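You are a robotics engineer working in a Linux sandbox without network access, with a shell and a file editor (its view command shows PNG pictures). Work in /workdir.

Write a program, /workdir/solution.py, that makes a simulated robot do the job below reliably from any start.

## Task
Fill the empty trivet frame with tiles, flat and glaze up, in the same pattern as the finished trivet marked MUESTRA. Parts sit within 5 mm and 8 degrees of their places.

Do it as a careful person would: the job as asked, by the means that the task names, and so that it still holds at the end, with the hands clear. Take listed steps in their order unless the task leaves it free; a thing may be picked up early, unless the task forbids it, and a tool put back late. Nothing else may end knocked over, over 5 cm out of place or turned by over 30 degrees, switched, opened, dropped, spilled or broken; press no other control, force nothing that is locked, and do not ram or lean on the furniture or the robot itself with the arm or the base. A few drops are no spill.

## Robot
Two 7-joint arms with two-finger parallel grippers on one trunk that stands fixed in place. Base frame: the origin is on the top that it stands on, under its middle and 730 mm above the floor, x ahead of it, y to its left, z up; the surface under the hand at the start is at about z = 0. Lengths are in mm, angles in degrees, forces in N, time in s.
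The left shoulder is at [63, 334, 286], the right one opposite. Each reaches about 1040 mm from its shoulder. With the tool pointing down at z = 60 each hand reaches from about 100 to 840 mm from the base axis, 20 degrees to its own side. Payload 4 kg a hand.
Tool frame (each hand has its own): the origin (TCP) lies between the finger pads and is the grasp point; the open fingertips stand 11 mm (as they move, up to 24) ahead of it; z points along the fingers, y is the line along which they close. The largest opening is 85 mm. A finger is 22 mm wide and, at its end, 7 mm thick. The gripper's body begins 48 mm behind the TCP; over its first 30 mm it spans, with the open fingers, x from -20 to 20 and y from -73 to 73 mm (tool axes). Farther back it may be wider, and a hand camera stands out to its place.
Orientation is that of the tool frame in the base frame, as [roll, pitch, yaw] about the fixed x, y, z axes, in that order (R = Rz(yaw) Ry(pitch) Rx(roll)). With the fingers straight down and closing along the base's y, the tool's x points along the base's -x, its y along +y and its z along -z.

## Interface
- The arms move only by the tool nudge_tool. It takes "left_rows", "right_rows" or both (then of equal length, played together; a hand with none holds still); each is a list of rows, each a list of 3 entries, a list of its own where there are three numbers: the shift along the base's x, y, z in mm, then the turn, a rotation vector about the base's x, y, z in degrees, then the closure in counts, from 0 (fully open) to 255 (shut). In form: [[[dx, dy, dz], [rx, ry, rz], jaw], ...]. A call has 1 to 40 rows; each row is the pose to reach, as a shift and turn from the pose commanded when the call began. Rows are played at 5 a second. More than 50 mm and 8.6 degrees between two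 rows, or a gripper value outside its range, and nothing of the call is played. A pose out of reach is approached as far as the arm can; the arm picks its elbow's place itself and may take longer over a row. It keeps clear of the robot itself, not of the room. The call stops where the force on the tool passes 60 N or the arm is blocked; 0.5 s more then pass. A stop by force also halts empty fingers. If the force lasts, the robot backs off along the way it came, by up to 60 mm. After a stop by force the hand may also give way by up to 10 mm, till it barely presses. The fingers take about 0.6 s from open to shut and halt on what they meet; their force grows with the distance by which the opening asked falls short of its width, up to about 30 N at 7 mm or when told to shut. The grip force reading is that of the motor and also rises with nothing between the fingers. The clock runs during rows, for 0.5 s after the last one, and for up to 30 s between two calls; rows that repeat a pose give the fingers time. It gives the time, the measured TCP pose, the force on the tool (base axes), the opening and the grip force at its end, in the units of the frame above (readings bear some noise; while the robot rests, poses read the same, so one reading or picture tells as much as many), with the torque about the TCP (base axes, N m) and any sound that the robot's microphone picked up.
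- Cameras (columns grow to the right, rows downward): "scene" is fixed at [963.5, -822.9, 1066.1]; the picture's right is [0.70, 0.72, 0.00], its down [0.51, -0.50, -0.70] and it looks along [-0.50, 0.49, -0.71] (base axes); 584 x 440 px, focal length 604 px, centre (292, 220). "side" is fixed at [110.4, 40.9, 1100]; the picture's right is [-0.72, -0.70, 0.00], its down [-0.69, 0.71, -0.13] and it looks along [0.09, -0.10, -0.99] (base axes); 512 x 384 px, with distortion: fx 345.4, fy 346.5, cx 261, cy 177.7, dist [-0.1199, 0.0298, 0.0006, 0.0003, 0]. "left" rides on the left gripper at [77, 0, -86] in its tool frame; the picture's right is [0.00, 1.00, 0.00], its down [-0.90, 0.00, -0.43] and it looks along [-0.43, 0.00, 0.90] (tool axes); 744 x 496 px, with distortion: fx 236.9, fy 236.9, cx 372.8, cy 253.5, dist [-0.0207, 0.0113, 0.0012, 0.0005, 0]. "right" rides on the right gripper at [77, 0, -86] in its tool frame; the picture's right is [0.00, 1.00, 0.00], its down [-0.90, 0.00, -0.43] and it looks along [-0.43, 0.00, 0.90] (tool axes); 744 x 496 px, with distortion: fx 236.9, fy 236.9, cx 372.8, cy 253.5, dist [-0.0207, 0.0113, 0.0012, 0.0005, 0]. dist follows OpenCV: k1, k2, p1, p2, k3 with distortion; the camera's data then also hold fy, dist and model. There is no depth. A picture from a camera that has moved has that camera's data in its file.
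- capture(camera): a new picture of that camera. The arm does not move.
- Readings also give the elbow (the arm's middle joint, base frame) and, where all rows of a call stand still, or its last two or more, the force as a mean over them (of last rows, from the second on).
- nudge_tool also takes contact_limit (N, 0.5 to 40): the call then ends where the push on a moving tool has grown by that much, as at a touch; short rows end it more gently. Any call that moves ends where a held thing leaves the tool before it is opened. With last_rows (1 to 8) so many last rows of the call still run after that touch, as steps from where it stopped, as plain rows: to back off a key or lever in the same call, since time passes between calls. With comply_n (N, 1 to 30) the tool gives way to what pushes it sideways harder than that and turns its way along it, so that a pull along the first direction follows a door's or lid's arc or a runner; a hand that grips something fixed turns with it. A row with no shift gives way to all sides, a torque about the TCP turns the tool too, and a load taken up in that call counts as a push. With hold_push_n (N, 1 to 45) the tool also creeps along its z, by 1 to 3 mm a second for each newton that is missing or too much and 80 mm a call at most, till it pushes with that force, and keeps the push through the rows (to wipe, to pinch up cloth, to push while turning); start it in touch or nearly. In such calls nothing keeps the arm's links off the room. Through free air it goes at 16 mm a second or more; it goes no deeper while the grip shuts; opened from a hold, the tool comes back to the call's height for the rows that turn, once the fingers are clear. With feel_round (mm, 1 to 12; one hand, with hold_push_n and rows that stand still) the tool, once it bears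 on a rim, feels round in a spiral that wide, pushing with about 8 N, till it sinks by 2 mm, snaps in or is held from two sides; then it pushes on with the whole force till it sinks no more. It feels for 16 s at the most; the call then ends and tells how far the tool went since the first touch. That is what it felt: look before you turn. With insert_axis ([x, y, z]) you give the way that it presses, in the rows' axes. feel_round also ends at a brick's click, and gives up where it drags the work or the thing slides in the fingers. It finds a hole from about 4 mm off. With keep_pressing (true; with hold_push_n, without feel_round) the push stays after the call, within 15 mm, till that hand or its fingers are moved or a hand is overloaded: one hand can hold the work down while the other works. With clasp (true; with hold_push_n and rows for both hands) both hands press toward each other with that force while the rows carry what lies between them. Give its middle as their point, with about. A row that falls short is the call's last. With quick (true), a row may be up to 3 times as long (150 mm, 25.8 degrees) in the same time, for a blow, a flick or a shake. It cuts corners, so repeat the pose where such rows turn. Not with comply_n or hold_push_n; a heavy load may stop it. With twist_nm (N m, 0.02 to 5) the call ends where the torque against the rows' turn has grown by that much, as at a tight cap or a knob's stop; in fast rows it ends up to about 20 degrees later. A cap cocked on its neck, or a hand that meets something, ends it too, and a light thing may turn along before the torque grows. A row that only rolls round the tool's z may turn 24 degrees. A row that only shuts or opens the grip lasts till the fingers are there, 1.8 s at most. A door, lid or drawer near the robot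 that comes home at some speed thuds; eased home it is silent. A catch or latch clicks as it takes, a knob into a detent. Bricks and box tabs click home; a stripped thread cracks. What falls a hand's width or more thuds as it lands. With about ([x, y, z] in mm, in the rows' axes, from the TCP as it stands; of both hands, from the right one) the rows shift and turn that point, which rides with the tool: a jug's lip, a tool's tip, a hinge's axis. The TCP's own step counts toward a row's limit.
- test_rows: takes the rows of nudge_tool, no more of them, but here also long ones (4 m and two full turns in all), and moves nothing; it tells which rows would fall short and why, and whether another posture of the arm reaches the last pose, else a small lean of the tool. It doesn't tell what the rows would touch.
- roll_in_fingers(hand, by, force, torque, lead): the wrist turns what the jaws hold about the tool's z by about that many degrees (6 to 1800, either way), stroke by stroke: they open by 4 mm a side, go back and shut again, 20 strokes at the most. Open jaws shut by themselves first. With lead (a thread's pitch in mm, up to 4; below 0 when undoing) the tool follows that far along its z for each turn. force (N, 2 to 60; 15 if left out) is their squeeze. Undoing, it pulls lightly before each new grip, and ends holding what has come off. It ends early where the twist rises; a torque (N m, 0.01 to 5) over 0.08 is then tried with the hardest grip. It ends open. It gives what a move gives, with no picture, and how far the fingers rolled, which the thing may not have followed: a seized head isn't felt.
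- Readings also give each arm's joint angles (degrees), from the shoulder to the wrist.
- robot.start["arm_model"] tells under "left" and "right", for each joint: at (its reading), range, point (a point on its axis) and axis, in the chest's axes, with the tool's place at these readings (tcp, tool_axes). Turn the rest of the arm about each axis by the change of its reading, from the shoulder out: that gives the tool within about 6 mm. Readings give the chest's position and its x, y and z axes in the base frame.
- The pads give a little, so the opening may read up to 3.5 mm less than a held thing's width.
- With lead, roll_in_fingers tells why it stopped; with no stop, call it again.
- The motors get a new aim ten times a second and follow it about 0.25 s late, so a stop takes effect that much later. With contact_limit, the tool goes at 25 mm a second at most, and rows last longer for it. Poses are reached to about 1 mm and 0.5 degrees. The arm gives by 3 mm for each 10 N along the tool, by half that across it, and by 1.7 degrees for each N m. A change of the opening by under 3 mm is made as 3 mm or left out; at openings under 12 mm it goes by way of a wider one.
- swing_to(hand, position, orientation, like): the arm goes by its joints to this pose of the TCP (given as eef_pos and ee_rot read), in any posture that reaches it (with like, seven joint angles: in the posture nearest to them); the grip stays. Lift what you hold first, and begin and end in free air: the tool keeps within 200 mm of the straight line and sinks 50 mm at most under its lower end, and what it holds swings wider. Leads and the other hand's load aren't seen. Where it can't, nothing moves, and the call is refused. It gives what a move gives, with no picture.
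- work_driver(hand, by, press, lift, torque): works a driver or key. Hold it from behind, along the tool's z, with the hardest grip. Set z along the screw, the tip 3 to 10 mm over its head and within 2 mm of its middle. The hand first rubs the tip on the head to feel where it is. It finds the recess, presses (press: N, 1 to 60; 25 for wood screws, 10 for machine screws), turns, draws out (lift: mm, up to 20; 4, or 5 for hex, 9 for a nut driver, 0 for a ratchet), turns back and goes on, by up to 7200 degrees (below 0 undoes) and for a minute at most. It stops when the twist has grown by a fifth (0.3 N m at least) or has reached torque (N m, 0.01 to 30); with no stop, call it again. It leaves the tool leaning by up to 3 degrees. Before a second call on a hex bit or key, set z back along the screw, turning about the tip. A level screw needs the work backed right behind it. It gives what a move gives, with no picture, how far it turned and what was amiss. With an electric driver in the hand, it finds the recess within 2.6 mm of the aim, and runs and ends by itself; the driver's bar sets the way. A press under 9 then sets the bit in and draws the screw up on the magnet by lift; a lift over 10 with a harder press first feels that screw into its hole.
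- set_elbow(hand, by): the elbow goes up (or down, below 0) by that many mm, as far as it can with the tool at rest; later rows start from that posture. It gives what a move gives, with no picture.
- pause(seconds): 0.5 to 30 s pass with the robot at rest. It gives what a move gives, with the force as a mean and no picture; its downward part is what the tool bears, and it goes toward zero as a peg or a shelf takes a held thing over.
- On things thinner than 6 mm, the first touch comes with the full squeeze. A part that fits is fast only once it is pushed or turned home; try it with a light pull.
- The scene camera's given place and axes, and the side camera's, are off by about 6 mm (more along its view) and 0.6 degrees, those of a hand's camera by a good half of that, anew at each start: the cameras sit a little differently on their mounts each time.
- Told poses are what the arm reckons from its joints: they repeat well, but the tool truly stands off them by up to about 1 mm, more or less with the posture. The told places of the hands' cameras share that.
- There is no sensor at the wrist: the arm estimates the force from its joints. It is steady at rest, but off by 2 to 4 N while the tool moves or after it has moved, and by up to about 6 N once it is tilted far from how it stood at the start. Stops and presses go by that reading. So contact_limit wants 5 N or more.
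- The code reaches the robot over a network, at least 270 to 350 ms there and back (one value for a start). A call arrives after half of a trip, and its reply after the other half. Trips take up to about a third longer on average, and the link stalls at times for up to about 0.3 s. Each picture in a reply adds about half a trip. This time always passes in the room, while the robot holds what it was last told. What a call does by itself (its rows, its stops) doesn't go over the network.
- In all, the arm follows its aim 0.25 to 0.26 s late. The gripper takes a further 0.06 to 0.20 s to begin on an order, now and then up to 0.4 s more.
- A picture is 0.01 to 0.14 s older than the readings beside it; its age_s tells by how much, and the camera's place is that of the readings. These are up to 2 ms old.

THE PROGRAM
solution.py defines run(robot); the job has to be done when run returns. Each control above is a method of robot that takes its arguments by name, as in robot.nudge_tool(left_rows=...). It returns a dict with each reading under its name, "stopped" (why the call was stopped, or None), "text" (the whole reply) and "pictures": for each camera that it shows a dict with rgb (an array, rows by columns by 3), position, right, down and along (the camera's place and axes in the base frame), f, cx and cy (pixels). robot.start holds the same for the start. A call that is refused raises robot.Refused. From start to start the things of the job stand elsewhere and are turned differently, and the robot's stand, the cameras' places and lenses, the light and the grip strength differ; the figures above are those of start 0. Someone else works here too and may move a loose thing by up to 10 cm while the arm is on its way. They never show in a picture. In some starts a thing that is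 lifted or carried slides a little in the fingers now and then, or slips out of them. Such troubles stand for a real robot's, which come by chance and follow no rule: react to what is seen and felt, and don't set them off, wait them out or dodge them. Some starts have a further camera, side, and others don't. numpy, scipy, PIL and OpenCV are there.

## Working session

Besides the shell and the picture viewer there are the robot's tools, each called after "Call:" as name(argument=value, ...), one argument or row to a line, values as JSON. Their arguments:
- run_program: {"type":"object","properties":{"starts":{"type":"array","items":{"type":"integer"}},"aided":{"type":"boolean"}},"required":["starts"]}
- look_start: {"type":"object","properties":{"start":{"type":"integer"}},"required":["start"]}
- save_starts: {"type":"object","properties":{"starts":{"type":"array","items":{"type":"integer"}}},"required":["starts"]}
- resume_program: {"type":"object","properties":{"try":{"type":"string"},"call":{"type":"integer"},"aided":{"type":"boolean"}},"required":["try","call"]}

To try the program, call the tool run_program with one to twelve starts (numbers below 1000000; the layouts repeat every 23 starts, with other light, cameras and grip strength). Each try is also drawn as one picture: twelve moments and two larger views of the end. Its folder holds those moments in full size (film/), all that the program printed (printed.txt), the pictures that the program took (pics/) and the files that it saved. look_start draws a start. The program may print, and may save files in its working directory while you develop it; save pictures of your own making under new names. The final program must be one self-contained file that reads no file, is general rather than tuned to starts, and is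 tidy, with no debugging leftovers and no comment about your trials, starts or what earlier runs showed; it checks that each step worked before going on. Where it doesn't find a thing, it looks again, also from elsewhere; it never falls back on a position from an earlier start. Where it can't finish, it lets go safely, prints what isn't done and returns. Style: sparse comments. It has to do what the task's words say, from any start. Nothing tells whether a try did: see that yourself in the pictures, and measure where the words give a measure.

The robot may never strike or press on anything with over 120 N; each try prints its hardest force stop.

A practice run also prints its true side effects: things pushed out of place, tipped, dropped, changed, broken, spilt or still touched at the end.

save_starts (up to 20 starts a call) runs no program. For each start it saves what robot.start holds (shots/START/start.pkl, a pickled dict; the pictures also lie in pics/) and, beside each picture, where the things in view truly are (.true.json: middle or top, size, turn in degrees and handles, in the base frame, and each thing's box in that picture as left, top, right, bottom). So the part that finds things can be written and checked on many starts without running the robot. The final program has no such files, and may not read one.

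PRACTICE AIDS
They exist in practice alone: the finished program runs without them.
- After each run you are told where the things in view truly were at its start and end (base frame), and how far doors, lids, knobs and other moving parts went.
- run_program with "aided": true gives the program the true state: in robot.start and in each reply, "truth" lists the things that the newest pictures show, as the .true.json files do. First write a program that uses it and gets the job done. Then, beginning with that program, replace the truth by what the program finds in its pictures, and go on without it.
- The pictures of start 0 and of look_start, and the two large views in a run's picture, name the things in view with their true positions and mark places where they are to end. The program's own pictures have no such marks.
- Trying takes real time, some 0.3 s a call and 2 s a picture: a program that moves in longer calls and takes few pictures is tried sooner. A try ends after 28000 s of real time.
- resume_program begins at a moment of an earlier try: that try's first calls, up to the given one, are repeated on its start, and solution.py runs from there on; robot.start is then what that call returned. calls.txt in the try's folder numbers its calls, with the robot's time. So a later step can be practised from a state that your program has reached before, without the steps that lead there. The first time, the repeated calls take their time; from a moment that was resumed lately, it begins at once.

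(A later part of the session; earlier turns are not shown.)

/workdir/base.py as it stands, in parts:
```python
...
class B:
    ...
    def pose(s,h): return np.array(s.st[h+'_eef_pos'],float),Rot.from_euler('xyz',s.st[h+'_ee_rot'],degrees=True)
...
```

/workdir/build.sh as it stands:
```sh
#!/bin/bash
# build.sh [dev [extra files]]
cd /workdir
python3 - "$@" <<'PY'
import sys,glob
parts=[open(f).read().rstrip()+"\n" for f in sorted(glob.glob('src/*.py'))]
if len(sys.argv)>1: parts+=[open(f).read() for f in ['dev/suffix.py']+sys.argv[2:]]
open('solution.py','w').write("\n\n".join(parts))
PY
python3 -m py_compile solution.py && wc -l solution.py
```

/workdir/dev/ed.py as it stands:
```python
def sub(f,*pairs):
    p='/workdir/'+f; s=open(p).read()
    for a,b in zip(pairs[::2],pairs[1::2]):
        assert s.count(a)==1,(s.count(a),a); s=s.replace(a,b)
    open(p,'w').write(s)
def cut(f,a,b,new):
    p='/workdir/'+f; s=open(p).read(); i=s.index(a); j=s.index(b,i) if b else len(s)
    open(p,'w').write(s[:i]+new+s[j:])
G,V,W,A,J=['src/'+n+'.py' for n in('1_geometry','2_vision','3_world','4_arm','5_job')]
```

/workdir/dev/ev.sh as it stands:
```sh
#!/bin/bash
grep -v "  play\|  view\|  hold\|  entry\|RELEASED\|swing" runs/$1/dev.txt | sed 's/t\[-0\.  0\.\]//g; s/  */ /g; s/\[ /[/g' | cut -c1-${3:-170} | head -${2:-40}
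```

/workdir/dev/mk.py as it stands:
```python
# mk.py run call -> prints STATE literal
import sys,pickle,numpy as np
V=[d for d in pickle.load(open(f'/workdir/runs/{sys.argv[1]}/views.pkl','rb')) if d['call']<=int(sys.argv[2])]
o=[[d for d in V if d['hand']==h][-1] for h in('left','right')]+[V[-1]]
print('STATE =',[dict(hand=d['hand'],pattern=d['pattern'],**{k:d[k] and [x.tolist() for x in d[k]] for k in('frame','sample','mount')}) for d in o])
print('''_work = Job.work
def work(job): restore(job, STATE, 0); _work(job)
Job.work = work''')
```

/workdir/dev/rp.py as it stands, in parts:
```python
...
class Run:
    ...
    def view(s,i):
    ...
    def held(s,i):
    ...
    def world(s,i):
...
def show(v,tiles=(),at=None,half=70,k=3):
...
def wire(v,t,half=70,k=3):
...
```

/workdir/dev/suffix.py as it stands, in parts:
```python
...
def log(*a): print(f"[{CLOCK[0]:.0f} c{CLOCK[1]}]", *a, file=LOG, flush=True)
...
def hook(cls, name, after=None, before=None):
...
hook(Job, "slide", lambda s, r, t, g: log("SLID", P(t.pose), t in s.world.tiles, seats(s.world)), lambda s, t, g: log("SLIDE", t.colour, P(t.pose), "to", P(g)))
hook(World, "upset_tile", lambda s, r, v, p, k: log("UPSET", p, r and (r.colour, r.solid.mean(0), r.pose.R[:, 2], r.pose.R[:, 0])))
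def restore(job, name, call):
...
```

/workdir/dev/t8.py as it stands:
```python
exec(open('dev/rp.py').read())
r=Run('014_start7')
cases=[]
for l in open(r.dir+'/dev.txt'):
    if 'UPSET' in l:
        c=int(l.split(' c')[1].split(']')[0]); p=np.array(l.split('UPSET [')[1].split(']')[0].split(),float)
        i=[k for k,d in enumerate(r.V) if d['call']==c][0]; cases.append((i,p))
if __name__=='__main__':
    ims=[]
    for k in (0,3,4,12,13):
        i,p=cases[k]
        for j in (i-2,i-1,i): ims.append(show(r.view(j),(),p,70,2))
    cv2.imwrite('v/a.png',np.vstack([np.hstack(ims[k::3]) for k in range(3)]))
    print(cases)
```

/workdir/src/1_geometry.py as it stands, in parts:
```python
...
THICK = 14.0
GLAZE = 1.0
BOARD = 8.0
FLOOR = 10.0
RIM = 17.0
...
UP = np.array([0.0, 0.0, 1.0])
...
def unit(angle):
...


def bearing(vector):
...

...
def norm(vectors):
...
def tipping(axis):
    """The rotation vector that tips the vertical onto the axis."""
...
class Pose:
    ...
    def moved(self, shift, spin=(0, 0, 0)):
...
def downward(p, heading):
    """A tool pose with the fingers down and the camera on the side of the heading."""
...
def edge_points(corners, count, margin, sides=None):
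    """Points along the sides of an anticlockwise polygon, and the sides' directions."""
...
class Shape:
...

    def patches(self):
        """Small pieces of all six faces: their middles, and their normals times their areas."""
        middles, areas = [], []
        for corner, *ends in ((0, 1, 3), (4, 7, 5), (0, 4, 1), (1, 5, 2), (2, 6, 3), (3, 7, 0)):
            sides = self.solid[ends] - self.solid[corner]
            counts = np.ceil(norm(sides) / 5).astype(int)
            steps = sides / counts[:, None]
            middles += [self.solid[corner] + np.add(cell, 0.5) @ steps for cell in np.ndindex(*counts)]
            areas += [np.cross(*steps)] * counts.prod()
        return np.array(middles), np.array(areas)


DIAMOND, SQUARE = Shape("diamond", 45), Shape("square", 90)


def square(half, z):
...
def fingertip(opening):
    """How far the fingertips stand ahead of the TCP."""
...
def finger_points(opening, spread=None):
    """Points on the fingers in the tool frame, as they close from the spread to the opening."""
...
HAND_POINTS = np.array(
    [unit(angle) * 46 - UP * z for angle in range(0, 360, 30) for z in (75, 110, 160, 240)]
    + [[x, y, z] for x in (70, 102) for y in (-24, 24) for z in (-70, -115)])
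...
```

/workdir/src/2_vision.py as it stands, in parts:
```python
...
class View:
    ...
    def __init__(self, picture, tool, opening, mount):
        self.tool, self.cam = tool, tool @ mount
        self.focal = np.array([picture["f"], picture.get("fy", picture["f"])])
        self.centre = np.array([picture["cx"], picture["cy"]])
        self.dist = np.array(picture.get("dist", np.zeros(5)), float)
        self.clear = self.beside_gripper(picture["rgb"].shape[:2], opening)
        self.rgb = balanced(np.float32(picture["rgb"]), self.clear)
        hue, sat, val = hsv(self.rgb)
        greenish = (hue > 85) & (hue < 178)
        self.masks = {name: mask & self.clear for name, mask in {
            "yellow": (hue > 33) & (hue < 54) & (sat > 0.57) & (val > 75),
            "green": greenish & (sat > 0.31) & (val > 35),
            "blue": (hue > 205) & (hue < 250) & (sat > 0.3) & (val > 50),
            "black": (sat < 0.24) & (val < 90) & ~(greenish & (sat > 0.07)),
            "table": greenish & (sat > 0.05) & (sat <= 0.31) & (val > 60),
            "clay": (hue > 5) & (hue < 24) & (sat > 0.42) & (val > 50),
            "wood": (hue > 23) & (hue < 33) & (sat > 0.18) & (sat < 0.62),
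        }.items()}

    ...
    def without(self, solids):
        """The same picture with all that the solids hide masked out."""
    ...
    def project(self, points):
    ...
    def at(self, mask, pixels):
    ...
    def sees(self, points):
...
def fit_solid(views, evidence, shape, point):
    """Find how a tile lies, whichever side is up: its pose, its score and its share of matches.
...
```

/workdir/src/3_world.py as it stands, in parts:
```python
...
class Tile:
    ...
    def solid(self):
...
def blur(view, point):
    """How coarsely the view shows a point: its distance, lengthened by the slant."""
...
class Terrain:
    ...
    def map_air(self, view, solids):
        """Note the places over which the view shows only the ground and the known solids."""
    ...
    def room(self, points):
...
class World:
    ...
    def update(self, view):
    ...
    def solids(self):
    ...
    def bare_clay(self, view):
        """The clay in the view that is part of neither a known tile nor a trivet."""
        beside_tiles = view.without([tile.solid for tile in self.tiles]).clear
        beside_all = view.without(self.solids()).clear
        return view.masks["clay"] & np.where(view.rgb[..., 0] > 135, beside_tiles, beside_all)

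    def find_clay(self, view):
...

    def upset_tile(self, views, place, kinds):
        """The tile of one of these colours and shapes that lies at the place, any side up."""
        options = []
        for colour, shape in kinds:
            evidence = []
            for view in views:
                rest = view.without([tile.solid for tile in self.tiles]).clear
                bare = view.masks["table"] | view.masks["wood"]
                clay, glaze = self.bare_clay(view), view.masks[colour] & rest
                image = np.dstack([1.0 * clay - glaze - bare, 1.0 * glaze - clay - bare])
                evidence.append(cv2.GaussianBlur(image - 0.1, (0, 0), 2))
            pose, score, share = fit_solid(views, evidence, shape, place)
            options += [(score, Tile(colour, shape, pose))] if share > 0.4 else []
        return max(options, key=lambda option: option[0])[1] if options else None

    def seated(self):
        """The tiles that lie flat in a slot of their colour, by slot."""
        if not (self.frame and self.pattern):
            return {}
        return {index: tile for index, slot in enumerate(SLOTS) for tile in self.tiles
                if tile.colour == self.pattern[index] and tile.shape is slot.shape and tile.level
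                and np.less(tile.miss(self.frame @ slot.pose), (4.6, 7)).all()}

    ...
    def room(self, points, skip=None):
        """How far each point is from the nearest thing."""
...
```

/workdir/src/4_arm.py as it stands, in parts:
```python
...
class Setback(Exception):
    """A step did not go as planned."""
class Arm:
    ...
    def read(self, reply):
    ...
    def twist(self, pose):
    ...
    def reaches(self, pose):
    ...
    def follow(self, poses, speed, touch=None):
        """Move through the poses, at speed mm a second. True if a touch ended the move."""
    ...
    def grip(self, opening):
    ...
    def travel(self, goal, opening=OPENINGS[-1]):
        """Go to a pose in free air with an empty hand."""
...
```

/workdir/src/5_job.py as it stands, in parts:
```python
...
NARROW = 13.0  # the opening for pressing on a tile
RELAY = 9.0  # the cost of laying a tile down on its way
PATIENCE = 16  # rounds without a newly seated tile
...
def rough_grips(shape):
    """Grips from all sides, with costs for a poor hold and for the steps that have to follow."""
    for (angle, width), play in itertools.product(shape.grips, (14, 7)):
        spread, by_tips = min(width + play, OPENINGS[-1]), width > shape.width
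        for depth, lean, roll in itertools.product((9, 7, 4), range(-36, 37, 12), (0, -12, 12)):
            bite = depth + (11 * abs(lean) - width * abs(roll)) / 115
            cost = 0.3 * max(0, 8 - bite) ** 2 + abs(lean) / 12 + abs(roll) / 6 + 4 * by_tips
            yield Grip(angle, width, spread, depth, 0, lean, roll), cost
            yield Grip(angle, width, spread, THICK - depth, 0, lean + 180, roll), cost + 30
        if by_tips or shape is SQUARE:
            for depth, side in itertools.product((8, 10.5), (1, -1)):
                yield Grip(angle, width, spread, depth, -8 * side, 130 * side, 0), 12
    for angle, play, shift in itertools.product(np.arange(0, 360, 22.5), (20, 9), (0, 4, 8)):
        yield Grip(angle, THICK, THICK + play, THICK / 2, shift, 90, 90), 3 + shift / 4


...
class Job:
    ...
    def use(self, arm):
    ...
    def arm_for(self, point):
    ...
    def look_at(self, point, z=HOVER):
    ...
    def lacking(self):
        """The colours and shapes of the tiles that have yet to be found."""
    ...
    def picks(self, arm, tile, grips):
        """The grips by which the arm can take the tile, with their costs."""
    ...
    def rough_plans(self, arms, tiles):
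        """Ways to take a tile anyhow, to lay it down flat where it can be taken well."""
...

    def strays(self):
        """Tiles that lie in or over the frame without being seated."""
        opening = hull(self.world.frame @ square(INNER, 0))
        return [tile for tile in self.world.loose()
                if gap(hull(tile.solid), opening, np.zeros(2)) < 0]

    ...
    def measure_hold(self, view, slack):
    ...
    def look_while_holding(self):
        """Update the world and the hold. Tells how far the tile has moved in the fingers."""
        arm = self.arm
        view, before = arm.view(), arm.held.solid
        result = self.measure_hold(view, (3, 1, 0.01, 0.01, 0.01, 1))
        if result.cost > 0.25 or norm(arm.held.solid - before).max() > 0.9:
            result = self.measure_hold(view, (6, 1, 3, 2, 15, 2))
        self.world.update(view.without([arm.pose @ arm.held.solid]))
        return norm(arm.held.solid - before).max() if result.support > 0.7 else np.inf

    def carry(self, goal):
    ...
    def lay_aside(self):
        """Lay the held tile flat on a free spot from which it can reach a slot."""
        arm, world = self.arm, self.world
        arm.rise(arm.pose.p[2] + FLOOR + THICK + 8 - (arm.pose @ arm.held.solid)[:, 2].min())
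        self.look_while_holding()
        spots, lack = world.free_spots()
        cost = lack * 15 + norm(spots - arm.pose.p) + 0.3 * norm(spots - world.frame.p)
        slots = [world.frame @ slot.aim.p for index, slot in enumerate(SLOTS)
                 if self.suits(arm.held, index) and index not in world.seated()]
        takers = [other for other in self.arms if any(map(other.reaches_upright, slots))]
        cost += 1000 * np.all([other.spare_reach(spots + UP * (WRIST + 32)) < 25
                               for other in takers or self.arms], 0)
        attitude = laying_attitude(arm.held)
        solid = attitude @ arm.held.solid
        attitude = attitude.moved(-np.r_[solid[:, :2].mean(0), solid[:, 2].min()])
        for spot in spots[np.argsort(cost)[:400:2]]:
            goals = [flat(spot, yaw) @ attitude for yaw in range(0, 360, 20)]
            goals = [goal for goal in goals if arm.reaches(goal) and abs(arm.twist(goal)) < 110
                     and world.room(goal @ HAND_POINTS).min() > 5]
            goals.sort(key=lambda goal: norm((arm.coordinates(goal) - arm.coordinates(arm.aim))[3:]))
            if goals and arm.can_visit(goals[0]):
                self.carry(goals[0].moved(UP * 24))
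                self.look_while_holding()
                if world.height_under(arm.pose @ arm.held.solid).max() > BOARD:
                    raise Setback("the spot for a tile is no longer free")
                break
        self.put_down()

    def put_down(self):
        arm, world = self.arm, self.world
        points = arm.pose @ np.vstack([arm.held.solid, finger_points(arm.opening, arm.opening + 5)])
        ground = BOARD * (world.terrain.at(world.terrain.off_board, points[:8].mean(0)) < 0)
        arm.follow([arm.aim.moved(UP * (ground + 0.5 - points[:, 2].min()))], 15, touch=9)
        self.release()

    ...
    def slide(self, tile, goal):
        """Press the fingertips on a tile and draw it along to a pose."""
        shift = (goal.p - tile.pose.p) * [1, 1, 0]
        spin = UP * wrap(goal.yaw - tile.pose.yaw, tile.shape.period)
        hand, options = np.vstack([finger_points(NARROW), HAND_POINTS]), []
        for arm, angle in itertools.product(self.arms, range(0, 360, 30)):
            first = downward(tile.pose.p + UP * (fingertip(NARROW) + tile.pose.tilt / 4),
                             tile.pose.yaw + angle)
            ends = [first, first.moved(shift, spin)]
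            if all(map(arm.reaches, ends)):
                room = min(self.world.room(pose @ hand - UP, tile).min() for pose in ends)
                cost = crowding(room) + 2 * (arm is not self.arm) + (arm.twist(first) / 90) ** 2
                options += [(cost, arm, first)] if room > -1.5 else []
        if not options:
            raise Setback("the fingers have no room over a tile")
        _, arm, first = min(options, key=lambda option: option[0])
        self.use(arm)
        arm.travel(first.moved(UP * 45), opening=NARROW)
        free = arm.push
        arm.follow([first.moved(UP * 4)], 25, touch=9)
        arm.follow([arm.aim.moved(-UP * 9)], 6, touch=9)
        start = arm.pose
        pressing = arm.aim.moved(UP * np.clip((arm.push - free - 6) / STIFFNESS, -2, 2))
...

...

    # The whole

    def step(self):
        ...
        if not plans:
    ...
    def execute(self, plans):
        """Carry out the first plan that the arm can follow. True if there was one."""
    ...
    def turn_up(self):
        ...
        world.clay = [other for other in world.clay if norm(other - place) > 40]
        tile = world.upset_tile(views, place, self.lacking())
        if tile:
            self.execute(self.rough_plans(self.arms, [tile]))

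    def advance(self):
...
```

View /workdir/v/a.png

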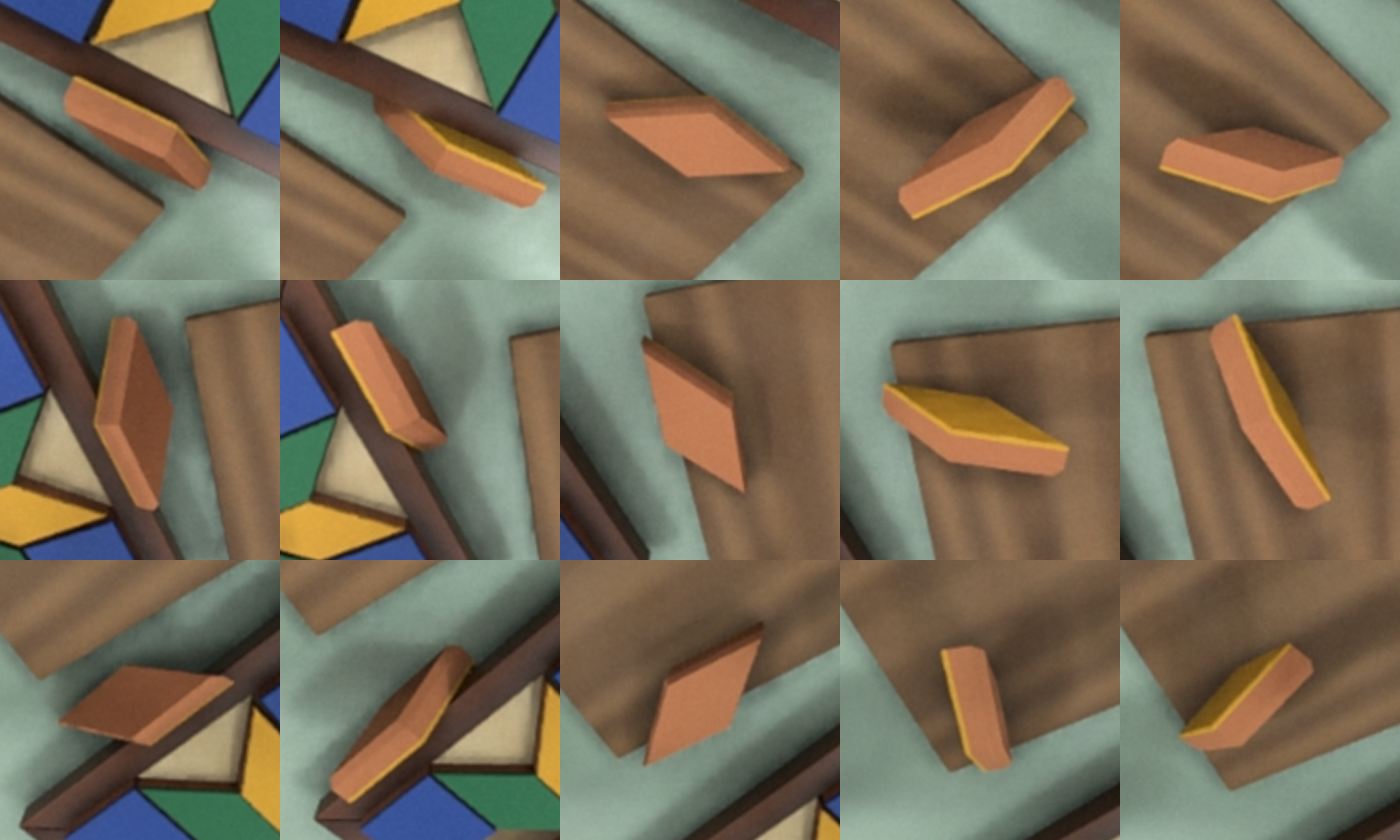

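```bash
cd /workdir && cat > /tmp/a.py <<'EOF'
__name__='x'
exec(open('dev/t8.py').read())
ims=[]
for k in (0,3,4,12,13):
    i,p=cases[k]
    for j in (i-2,i-1,i):
        v=r.view(j); w=r.world(j)
        g=cv2.GaussianBlur(v.rgb,(0,0),.7)
        v2=copy.copy(v); 
        v2.rgb=np.dstack([np.clip((g[...,0]/g[...,1]-1.2)/.5,0,1)*255, w.bare_clay(v)*120, (v.masks['wood']|v.masks['table'])*120]).astype(np.float32)
        ims.append(show(v2,(),p,70,2))
cv2.imwrite('v/a.png',np.vstack([np.hstack(ims[k::3]) for k in range(3)]))
EOF
python3 /tmp/a.py
```

```text
(no output)
```

View /workdir/v/a.png

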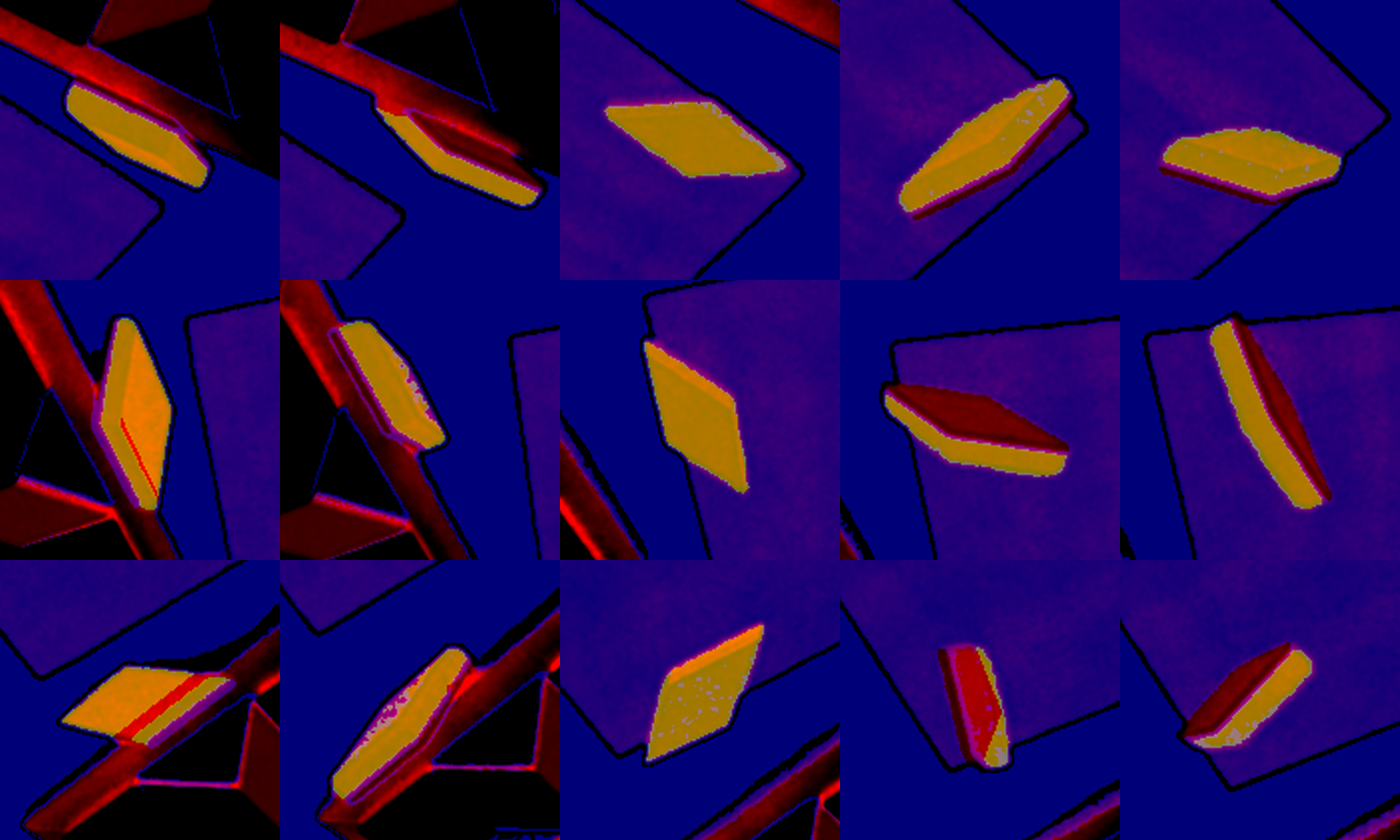

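```bash
cd /workdir && cat > /tmp/a.py <<'EOF'
__name__='x'
exec(open('dev/t8.py').read())
from scipy.optimize import minimize
def patches(shape,taper):
    m,a=shape.patches()
    m=m.copy(); m[:,:2]*=1-taper/(shape.width/2)*np.clip((-m[:,2:]-8)/6,0,1)
    return m,a
def evid(w,v,colour,other):
    g=cv2.GaussianBlur(v.rgb,(0,0),.7)
    red=(g[...,0]>1.42*g[...,1])&(g[...,1]>1.27*g[...,2])&(g[...,1]<2.2*g[...,2])&v.clear
    rest=v.without([t.pose@t.shape.corners for t in w.tiles if t.colour==colour]).clear
    gl=v.masks[colour]&rest
    bare=(v.masks['table']|v.masks['wood'])&~red
    im=np.dstack([np.where(red,1,np.where(gl|bare,-1,other)),np.where(gl,1,np.where(red|bare,-1,other))])*v.clear[...,None]
    return cv2.GaussianBlur(im,(0,0),1.5)
for k in (0,2,3,4,8,12,13):
    i,p=cases[k]; vs=[r.view(j) for j in (i-2,i-1,i)]; w=r.world(i)
    for taper,other in ((0,-.1),(2,-.1),(2,-.5)):
        ev=[evid(w,v,'yellow',other) for v in vs]
        D=copy.copy(DIAMOND); pp=patches(DIAMOND,taper); D.patches=lambda:pp
        t0=time.time(); pose,score,share=fit_solid(vs,ev,D,p)
        s=pose@DIAMOND.solid
        print(k,taper,other,s.mean(0),pose.R[:,2].round(2).tolist(),'x',pose.R[2,0].round(2),'low %.1f'%s[:,2].min(),'%.4f %.2f'%(score,share),'%.1fs'%(time.time()-t0))
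EOF
python3 /tmp/a.py
```

```text
0 0 -0.1 [209.8 -93.8  14. ] [0.08, -0.53, -0.85] x 0.19 low -0.0 0.0901 0.77 2.1s
0 2 -0.1 [211.6 -93.3  15.4] [0.09, -0.45, -0.89] x 0.18 low 2.3 0.1008 0.85 2.0s
0 2 -0.5 [211.6 -93.4  15.5] [0.08, -0.46, -0.89] x 0.16 low 2.2 0.0986 0.83 1.7s
2 0 -0.1 [ 186.4 -110.9   13.1] [0.26, -0.95, 0.14] x 0.44 low -5.2 0.0576 0.66 1.8s
2 2 -0.1 [ 185.5 -110.9   14.3] [0.26, -0.96, 0.14] x 0.4 low -2.4 0.0614 0.69 1.9s
2 2 -0.5 [ 186.1 -110.2   14.8] [0.25, -0.96, 0.09] x -0.4 low -1.5 0.0595 0.65 1.8s
3 0 -0.1 [ 186.  -111.6   13.8] [0.25, -0.96, 0.14] x 0.43 low -4.0 0.0722 0.71 1.8s
3 2 -0.1 [ 186.  -111.5   13.2] [0.24, -0.96, 0.14] x 0.4 low -3.6 0.0762 0.75 1.9s
3 2 -0.5 [ 185.7 -111.4   13.7] [0.25, -0.95, 0.18] x 0.4 low -3.1 0.0726 0.72 2.4s
4 0 -0.1 [225.8 -52.5  14.9] [0.09, -0.08, -0.99] x -0.06 low 5.6 0.1003 0.84 2.5s
4 2 -0.1 [226.1 -52.3  17.3] [0.04, -0.03, -1.0] x -0.03 low 9.3 0.1133 0.92 2.4s
4 2 -0.5 [226.  -52.3  17.3] [0.02, -0.02, -1.0] x 0.02 low 9.7 0.1132 0.91 2.5s
8 0 -0.1 [210.9 -31.2  15. ] [0.1, 0.03, -0.99] x 0.1 low 4.2 0.1047 0.87 2.6s
8 2 -0.1 [211.6 -31.   17.8] [0.03, 0.1, -0.99] x 0.04 low 9.1 0.1166 0.94 2.3s
8 2 -0.5 [210.9 -31.1  17.8] [0.07, 0.08, -0.99] x -0.08 low 7.7 0.1165 0.94 2.4s
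12 0 -0.1 [206.9 -36.4  23.2] [-0.96, 0.26, 0.05] x -0.41 low 6.9 0.0748 0.67 2.6s
12 2 -0.1 [207.  -36.5  24.4] [-0.96, 0.26, 0.06] x 0.39 low 8.7 0.0794 0.70 2.5s
12 2 -0.5 [207.3 -36.3  24. ] [-0.96, 0.28, 0.03] x 0.38 low 8.7 0.0717 0.63 2.6s
13 0 -0.1 [205.8 -19.3  22.9] [-0.44, 0.89, 0.13] x 0.4 low 6.4 0.0931 0.80 2.1s
13 2 -0.1 [205.7 -19.5  23.2] [-0.42, 0.9, 0.08] x 0.38 low 7.7 0.1001 0.86 1.9s
13 2 -0.5 [206.3 -19.6  22.7] [-0.43, 0.9, 0.09] x 0.38 low 7.2 0.1002 0.86 1.8s
```

```bash
cd /workdir && python3 - <<'EOF'
s=open('/tmp/a.py').read()
s=s[:s.index('for k in (0,2')]
s+='''
ims=[]
for k in (0,3,4,12,13):
    i,p=cases[k]; vs=[r.view(j) for j in (i-2,i-1,i)]; w=r.world(i)
    taper,other=1.2,-.3
    ev=[evid(w,v,'yellow',other) for v in vs]
    D=copy.copy(DIAMOND); pp=patches(DIAMOND,taper); D.patches=lambda:pp
    t0=time.time(); pose,score,share=fit_solid(vs,ev,D,p)
    s=pose@DIAMOND.solid
    print(k,taper,other,s.mean(0),pose.R[:,2].round(2).tolist(),'x',pose.R[2,0].round(2),'low %.1f'%s[:,2].min(),'%.4f %.2f'%(score,share),'%.1fs'%(time.time()-t0))
    ims+=[wire(v,Tile('yellow',DIAMOND,pose),70,2) for v in vs]
cv2.imwrite('v/a.png',np.vstack([np.hstack(ims[k::3]) for k in range(3)]))
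'''
exec(s)
EOF
```

```text
0 1.2 -0.3 [210.1 -93.   13.7] [0.07, -0.52, -0.85] x 0.17 low -0.3 0.0961 0.82 2.0s
3 1.2 -0.3 [ 184.8 -111.4   14.1] [0.25, -0.96, 0.15] x 0.39 low -2.0 0.0729 0.71 1.8s
4 1.2 -0.3 [225.8 -52.3  15.8] [0.08, -0.08, -0.99] x -0.05 low 7.0 0.1086 0.90 1.8s
12 1.2 -0.3 [207.1 -36.5  23.9] [-0.97, 0.25, 0.07] x 0.39 low 8.1 0.0737 0.66 1.8s
13 1.2 -0.3 [206.3 -19.6  23.2] [-0.43, 0.9, 0.06] x -0.4 low 6.9 0.0978 0.85 2.2s
```

View /workdir/v/a.png

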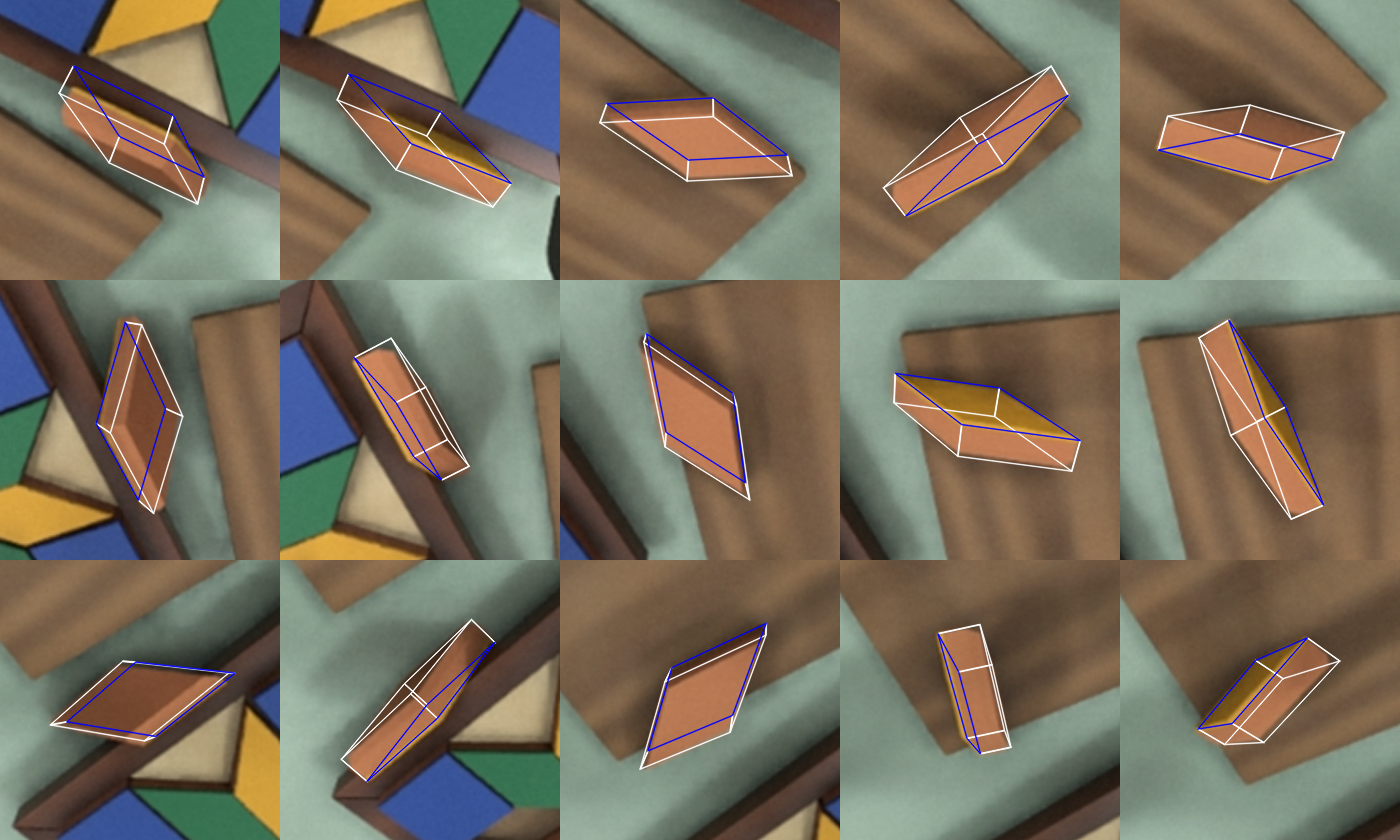

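```bash
cd /workdir && cat > /tmp/b.py <<'EOF'
exec(open('dev/rp.py').read())
import re
for n in ('011_start1','011_start15','011_start17','011_start2','011_start4','011_start7'):
    r=Run(n); out=[]
    for i in range(8,len(r.V),3):
        d=r.V[i]
        if not d['frame'] or not d['sample'] or d['held']: continue
        v=r.view(i)
        for f in (d['frame'],d['sample']):
            pts=Pose(*f)@edge_points(square(85,RIM),20,.02)[0]
            ok=v.sees(pts)&(norm(pts-v.cam.p)<1.5*v.cam.p[2])
            out.append(v.at(cv2.blur(v.rgb,(3,3)),v.project(pts[ok])))
    o=np.vstack(out); o=o[(o[:,0]>1.42*o[:,1])&(o[:,1]>1.15*o[:,2])]
    j3=[float(m) for m in re.findall(r'J3/7 \[([-\d.]+)',open(r.dir+'/dev.txt').read())]
    print(n,len(o),np.median(o,0),'R-B',np.percentile(o[:,0]-o[:,2],[50,90,99]),'J3',np.percentile(np.abs(j3),[50,90,100]))
EOF
python3 /tmp/b.py
```

```text
011_start1 336 [93.1 62.2 47.7] R-B [44.8 56.  64.4] J3 [21.7 42.9 70. ]
011_start15 360 [93.1 63.3 49.1] R-B [44.2 56.4 63. ] J3 [21.9 40.  99.5]
011_start17 281 [92.5 61.8 48.3] R-B [43.5 58.5 67.2] J3 [ 20.6  38.5 104.8]
011_start2 345 [89.4 60.  46.5] R-B [44.4 59.7 65.1] J3 [21.9 44.6 70.6]
011_start4 441 [95.8 61.6 45.9] R-B [47.7 59.2 64.4] J3 [14.  28.9 65.3]
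011_start7 1124 [86.7 58.4 45.6] R-B [41.  53.  70.4] J3 [ 16.2  34.2 120.6]
```

```bash
cd /workdir && python3 - <<'EOF'
exec(open('dev/ed.py').read())
cut(G,'    def patches(self):','\n\nDIAMOND, SQUARE','''    def patches(self):
        """Small pieces of all six faces: their middles, and their normals times their areas."""
        middles, areas = [], []
        for corner, *ends in ((0, 1, 3), (4, 7, 5), (0, 4, 1), (1, 5, 2), (2, 6, 3), (3, 7, 0)):
            sides = self.solid[ends] - self.solid[corner]
            counts = np.ceil(norm(sides) / 5).astype(int)
            steps = sides / counts[:, None]
            middles.extend(self.solid[corner] + (np.argwhere(np.ones(counts)) + 0.5) @ steps)
            areas += [np.cross(*steps)] * counts.prod()
        middles = np.array(middles)
        middles[:, :2] *= np.interp(middles[:, 2:], [-THICK, -8], [1 - 2 * BEVEL / self.width, 1])
        return middles, np.array(areas)
''')
sub(G,'GLAZE = 1.0\n','GLAZE = 1.0\nBEVEL = 1.2\n')
sub(V,'''        greenish = (hue > 85) & (hue < 178)
''','''        greenish = (hue > 85) & (hue < 178)
        reddish = (hue > 8) & (sat * (1 - hue / 60) > 0.3)
''','''            "clay": (hue > 5) & (hue < 24) & (sat > 0.42) & (val > 50),
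            "wood": (hue > 23) & (hue < 33) & (sat > 0.18) & (sat < 0.62),
''','''            "clay": reddish & (sat < 0.75) & (val > 50),
            "wood": (hue > 23) & (hue < 33) & (sat > 0.18) & (sat < 0.62) & ~reddish,
''')
sub(W,'''        return view.masks["clay"] & np.where(view.rgb[..., 0] > 135, beside_tiles, beside_all)
''','''        vivid = view.rgb[..., 0] > view.rgb[..., 2] + 75
        return view.masks["clay"] & np.where(vivid, beside_tiles, beside_all)
''')
cut(W,'    def upset_tile(','    def seated(','''    def evidence(self, view, colour):
        """How well each pixel suits the clay and the glaze of a tile that is not yet known."""
        clay = self.bare_clay(view)
        glaze = view.masks[colour] & view.without([tile.solid for tile in self.tiles
                                                   if tile.colour == colour]).clear
        telling = view.masks["table"] | view.masks["wood"] | clay | glaze
        doubt = np.where(telling, -1, -0.3 * (view.clear & ~view.masks["clay"]) - 0.1)
        return cv2.GaussianBlur(np.dstack([doubt + 2 * clay, doubt + 2 * glaze]), (0, 0), 1.5)

    def upset_tile(self, views, place, kinds):
        """The tile of one of these colours and shapes that lies at the place, any side up."""
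        options = []
        for colour, shape in kinds:
            evidence = [self.evidence(view, colour) for view in views]
            pose, score, share = fit_solid(views, evidence, shape, place)
            if pose.R[2, 2] < -0.985:
                pose = pose.moved(0, -tipping(-pose.R[:, 2]))
            options += [(score, Tile(colour, shape, pose))] if share > 0.35 else []
        return max(options, key=lambda option: option[0])[1] if options else None

''')
EOF
cat > /tmp/a.py <<'EOF'
__name__='x'
exec(open('dev/t8.py').read())
ims=[]
for k in (0,1,2,3,4,8,12,13):
    i,p=cases[k]; vs=[r.view(j) for j in (i-2,i-1,i)]; w=r.world(i); w.tiles=[t for t in w.tiles if t.level]
    t=w.upset_tile(vs,p,[('yellow',DIAMOND),('green',DIAMOND),('blue',SQUARE)]); s=t.solid; pose=t.pose
    print(k,t.colour,s.mean(0),pose.R[:,2].round(2).tolist(),'x',pose.R[2,0].round(2),'low %.1f'%s[:,2].min(),fit_solid(vs,[w.evidence(v,'yellow') for v in vs],DIAMOND,p)[1:])
    if k in (0,2,4): ims+=[wire(v,t,70,2) for v in vs]
cv2.imwrite('v/a.png',np.hstack([np.vstack(ims[k::3]) for k in range(3)]))
EOF
python3 /tmp/a.py
```

```text
0 green [206.5 -91.   17.2] [0.11, -0.82, -0.56] x -0.27 low 0.6 (np.float64(0.08759348063057121), np.float64(0.7659646498450652))
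1 green [206.5 -91.4  16.3] [0.15, -0.8, -0.58] x 0.31 low -0.0 (np.float64(0.08698011047158027), np.float64(0.7733663551058778))
2 yellow [ 186.  -110.5   13.8] [0.27, -0.95, 0.13] x 0.39 low -2.3 (np.float64(0.06307638055907469), np.float64(0.7076712946693623))
3 yellow [ 185.5 -111.3   13.1] [0.26, -0.95, 0.16] x -0.4 low -3.8 (np.float64(0.0706649499726099), np.float64(0.697026851711786))
4 yellow [225.9 -53.1  16.4] [0.0, -0.0, -1.0] x -0.0 low 9.4 (np.float64(0.1066826295504404), np.float64(0.8785769570860745))
8 yellow [212.1 -30.1  16.9] [0.0, 0.0, -1.0] x -0.0 low 9.9 (np.float64(0.1112590778244785), np.float64(0.9033161357984908))
12 yellow [207.1 -36.4  23.9] [-0.96, 0.26, 0.09] x -0.4 low 7.7 (np.float64(0.0942845758389678), np.float64(0.8466331786171499))
13 yellow [205.6 -19.5  22.5] [-0.42, 0.9, 0.09] x -0.39 low 6.7 (np.float64(0.09561671031978349), np.float64(0.8252887518193218))
```

View /workdir/v/a.png

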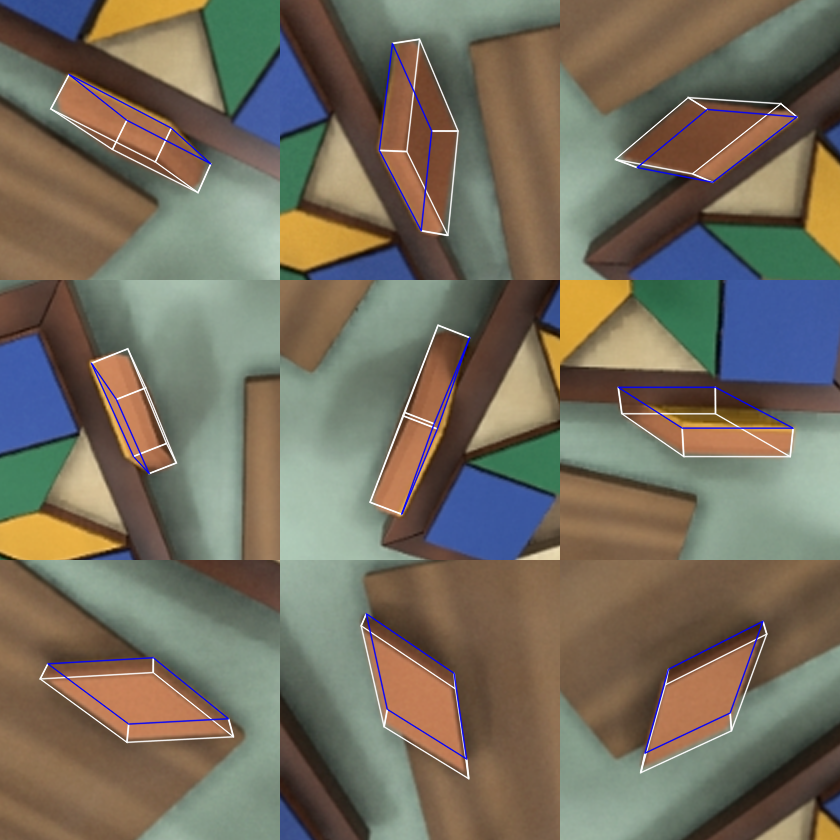

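```bash
cd /workdir && python3 - <<'EOF'
exec(open('dev/ed.py').read())
sub(J,'''RELAY = 9.0''','''FLIP = 124  # the lean of a grip that stands an upside-down tile on its edge
RELAY = 9.0''',
'-8 * side, 130 * side, 0), 12','-8 * side, FLIP * side, 0), 12',
'''        view, before = arm.view(), arm.held.solid
        result = self.measure_hold(view, (3, 1, 0.01, 0.01, 0.01, 1))
        if result.cost > 0.25 or norm(arm.held.solid - before).max() > 0.9:
            result = self.measure_hold(view, (6, 1, 3, 2, 15, 2))
        self.world.update(view.without([arm.pose @ arm.held.solid]))
        return norm(arm.held.solid - before).max() if result.support > 0.7 else np.inf
''','''        view, before, moved = arm.view(), arm.held.solid, np.inf
        if arm.sees_held_glaze():
            result = self.measure_hold(view, (3, 1, 0.01, 0.01, 0.01, 1))
            if result.cost > 0.25 or norm(arm.held.solid - before).max() > 0.9:
                result = self.measure_hold(view, (6, 1, 3, 2, 15, 2))
            moved = norm(arm.held.solid - before).max() if result.support > 0.7 else moved
        self.world.update(view.without([arm.pose @ arm.held.solid]))
        return moved
''',
'''            goals.sort(key=lambda goal: norm((arm''','''            if (attitude @ arm.held.pose).R[2, 2] < -0.9:
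                goals = [goal for goal in goals if self.can_flip(arm.held.at(goal @ arm.held.pose))]
            goals.sort(key=lambda goal: norm((arm''',
'''    def strays(self):''','''    def can_flip(self, tile):
        grips = [grip for grip, _ in rough_grips(tile.shape) if abs(grip.lean) == FLIP]
        return all(any(any(self.picks(arm, tile.at(tile.pose.moved(0, UP * yaw)), grips))
                       for arm in self.arms) for yaw in (-8, 8))

    def strays(self):''',
'''        arm.follow([arm.aim.moved(UP * (ground + 0.5 - points[:, 2].min()))], 15, touch=9)
''','''        level = ground + (0.5 if arm.sees_held_glaze() else -2)
        arm.follow([arm.aim.moved(UP * (level - points[:, 2].min()))], 12, touch=8)
''',
'''    # The whole
''','''    def topple(self, tile):
        """Push a tile that stands on its edge over onto its back."""
        arm, backward = self.arm, -unit(bearing(tile.pose.R[:, 2]))
        corners = tile.pose @ tile.shape.corners
        ridge = corners[np.argsort(corners[:, 2])[2:]].mean(0)
        first = min((downward(ridge - backward * 11 + UP * fingertip(0), bearing(backward) + side)
                     for side in (-90, 90)), key=lambda pose: abs(arm.twist(pose)))
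        hand = np.vstack([finger_points(0), HAND_POINTS])
        for depth in range(7, -6, -2):
            way = [first.moved(backward * step - UP * depth) for step in range(0, 41, 10)]
            if all(arm.reaches(pose) and self.world.room(pose @ hand).min() > 1 for pose in way):
                arm.travel(way[0].moved(UP * 40), opening=0)
                arm.follow(way, 20, touch=8)
                return self.look_at(tile.pose.p + backward * 20)
        raise Setback("the fingers have no room beside a standing tile")

    # The whole
''',
'''        tile = world.upset_tile(views, place, self.lacking())
        if tile:
            self.execute(self.rough_plans(self.arms, [tile]))
''','''        world.tiles = [tile for tile in world.tiles if tile.level or norm(tile.pose.p - place) > 30]
        tile = world.upset_tile(views, place, self.lacking())
        if tile:
            standing = tile.pose.tilt > 45
            plans = [plan for plan in self.rough_plans(self.arms, [tile])
                     if plan.cost < 3 * RELAY or not standing]
            if not self.execute(plans) and standing:
                self.use(self.arm_for(place))
                self.topple(tile)
''')
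sub('dev/suffix.py','hook(World, "upset_tile"','hook(Job, "topple", None, lambda s, t: log("TOPPLE"))\nhook(World, "upset_tile"')
EOF
python3 dev/mk.py 011_start7 430 > /tmp/x.py; ./build.sh dev /tmp/x.py
```

```text
1788 solution.py
```

Call:
resume_program(
  try="011_start7",
  call=430,
)

```text
start 7: the program ran to its end; ended at 1325 s after 262 calls; force stops 0; side effects: none; picture: runs/015_start7/film.png
truly, at the start (base frame, mm): empty trivet frame middle [231.0, -190.0, 9.0], turned -80.0 degrees; green diamond tile middle [170.0, 14.0, 13.0], turned 98.0 degrees; yellow diamond tile middle [351.0, -387.0, 15.0], turned -89.0 degrees; green diamond tile middle [432.0, -333.0, 15.0], turned 178.0 degrees; yellow diamond tile middle [351.0, -3.0, 15.0], turned -95.0 degrees; green diamond tile middle [363.0, 159.0, 15.0], turned 78.0 degrees; yellow diamond tile middle [190.0, -572.0, 15.0], turned 142.0 degrees; green diamond tile middle [304.0, -464.0, 15.0], turned 8.0 degrees; yellow diamond tile middle [248.0, 15.0, 15.0], turned 21.0 degrees; blue square tile middle [254.0, 107.0, 15.0], turned -43.0 degrees; blue square tile middle [437.0, 102.0, 15.0], turned -15.0 degrees; blue square tile middle [122.0, -477.0, 7.0], turned 150.0 degrees; blue square tile middle [334.0, -591.0, 14.0], turned -142.0 degrees; cut tile board middle [315.0, -455.0, 4.0], turned -90.0 degrees; black diamond tile middle [279.0, -387.0, 15.0], turned -96.0 degrees; black diamond tile middle [423.0, -3.0, 15.0], turned -97.0 degrees
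truly, at the end (base frame, mm): empty trivet frame middle [231.0, -190.0, 9.0], turned -80.0 degrees; green diamond tile middle [209.0, -155.0, 17.0], turned 123.0 degrees; yellow diamond tile middle [270.0, -199.0, 17.0], turned -13.0 degrees; yellow diamond tile middle [222.0, -229.0, 17.0], turned -103.0 degrees; green diamond tile middle [195.0, -212.0, 17.0], turned 33.0 degrees; yellow diamond tile middle [207.0, -91.0, 16.0], turned -5.0 degrees; blue square tile middle [169.0, -146.0, 17.0], turned -80.0 degrees; blue square tile middle [186.0, -252.0, 17.0], turned -80.0 degrees; blue square tile middle [275.0, -128.0, 17.0], turned -81.0 degrees; blue square tile middle [293.0, -234.0, 17.0], turned 10.0 degrees; cut tile board middle [315.0, -455.0, 4.0], turned -90.0 degrees; black diamond tile middle [279.0, -387.0, 15.0], turned -96.0 degrees; orange t-shirt middle [427.0, 358.0, 37.0], its own corners (two of the hem, then the upper outer ends) [[359.0, 356.0, 8.0], [415.0, 360.0, 8.0], [459.0, 263.0, 7.0], [372.0, 435.0, 7.0]], the middle of its top edge [530.0, 347.0, 8.0], 21% lying open; small wash basket middle [430.0, 348.0, 33.0], turned -90.0 degrees
Trying again: the fingers have no room beside a standing tile
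Trying again: the fingers have no room beside a standing tile
Trying again: the fingers have no room beside a standing tile
Trying again: the fingers have no room beside a standing tile
Trying again: the fingers have no room beside a standing tile
Trying again: the fingers have no room beside a standing tile
Trying again: the fingers have no room beside a standing tile
Trying again: the fingers have no room beside a standing tile
Trying again: the fingers have no room beside a standing tile
Trying again: the fingers have no room beside a standing tile
Trying again: the fingers have no room beside a standing tile
Trying again: the fingers have no room beside a standing tile
Trying again: the fingers have no room beside a standing tile
Trying again: the fingers have no room beside a standing tile
Trying again: the fingers have no room beside a standing tile
Trying again: the fingers have no room beside a standing tile
Trying again: the fingers have no room beside a standing tile
Not done: 1 of the 12 places lack a seated tile. Not found: a yellow diamond.
t [1325.0, 259] cpu 67 worst [2.8 1. ]
```

```bash
cd /workdir && dev/ev.sh 015_start7 8 220; cat > /tmp/a.py <<'EOF'
exec(open('dev/rp.py').read())
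r=Run('015_start7'); w=r.world(10)
for i in list(range(8))+list(range(11)): w.update(r.view(i))
p=np.array([207,-91,17.]); vs=[r.view(j) for j in (8,9,10)]
line=p+np.arange(-30,41,10)[:,None]*unit(90)
print(w.terrain.at(w.terrain.off_tall,line),[v.cam.p for v in vs])
t=w.upset_tile(vs,p,[('yellow',DIAMOND)])
for v in vs: w.terrain.map_air(v,w.solids()+[t.solid])
print(w.terrain.at(w.terrain.off_tall,line), t.solid)
EOF
python3 /tmp/a.py
```

```text
[758 c19] SURVEY ['a yellow diamond'] bgybgybgybgy [487. -185.2 0. ] y-3.8 
[781 c27] UPSET [209.9 -91.6 17. ] ('yellow', array([206.3, -91. , 16.2]), array([0.1, -0.8, -0.6]), array([0.9, -0.1, 0.3]))
[781 c27] TOPPLE
[781 c27] SETBACK topple the fingers have no room beside a standing tile
[814 c41] UPSET [207.2 -92.2 17. ] ('yellow', array([205.8, -90.7, 16. ]), array([0.1, -0.8, -0.6]), array([-1. , 0.1, -0.3]))
[814 c41] TOPPLE
[814 c41] SETBACK topple the fingers have no room beside a standing tile
[847 c55] UPSET [207.1 -91.9 17. ] ('yellow', array([206.5, -90.9, 15.6]), array([0.1, -0.8, -0.6]), array([1. , -0.1, 0.3]))
[ 20.  10.   0. -15. -10.   5.  15.  25.] [array([ 261.1, -166.3,  182.7]), array([124.4, -68. , 183.3]), array([262.2, -18.8, 182.7])]
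[151.9 145.9 139.8 133.8 129.8 125.8 123.9 121.9] [[ 170.3  -94.3    0.1]
 [ 212.1  -87.6   -0.6]
 [ 244.6  -99.3   23.6]
 [ 202.9 -106.    24.3]
 [ 168.6  -82.8    7.9]
 [ 210.3  -76.1    7.2]
 [ 242.9  -87.8   31.5]
 [ 201.2  -94.5   32.2]]
```

```bash
cd /workdir && python3 - <<'EOF'
exec(open('dev/ed.py').read())
sub(W,'''        return max(options, key=lambda option: option[0])[1] if options else None
''','''        if not options:
            return None
        tile = max(options, key=lambda option: option[0])[1]
        for view in views:
            self.terrain.map_air(view, self.solids() + [tile.solid])
        return tile
''')
EOF
./build.sh dev /tmp/x.py
```

```text
1793 solution.py
```

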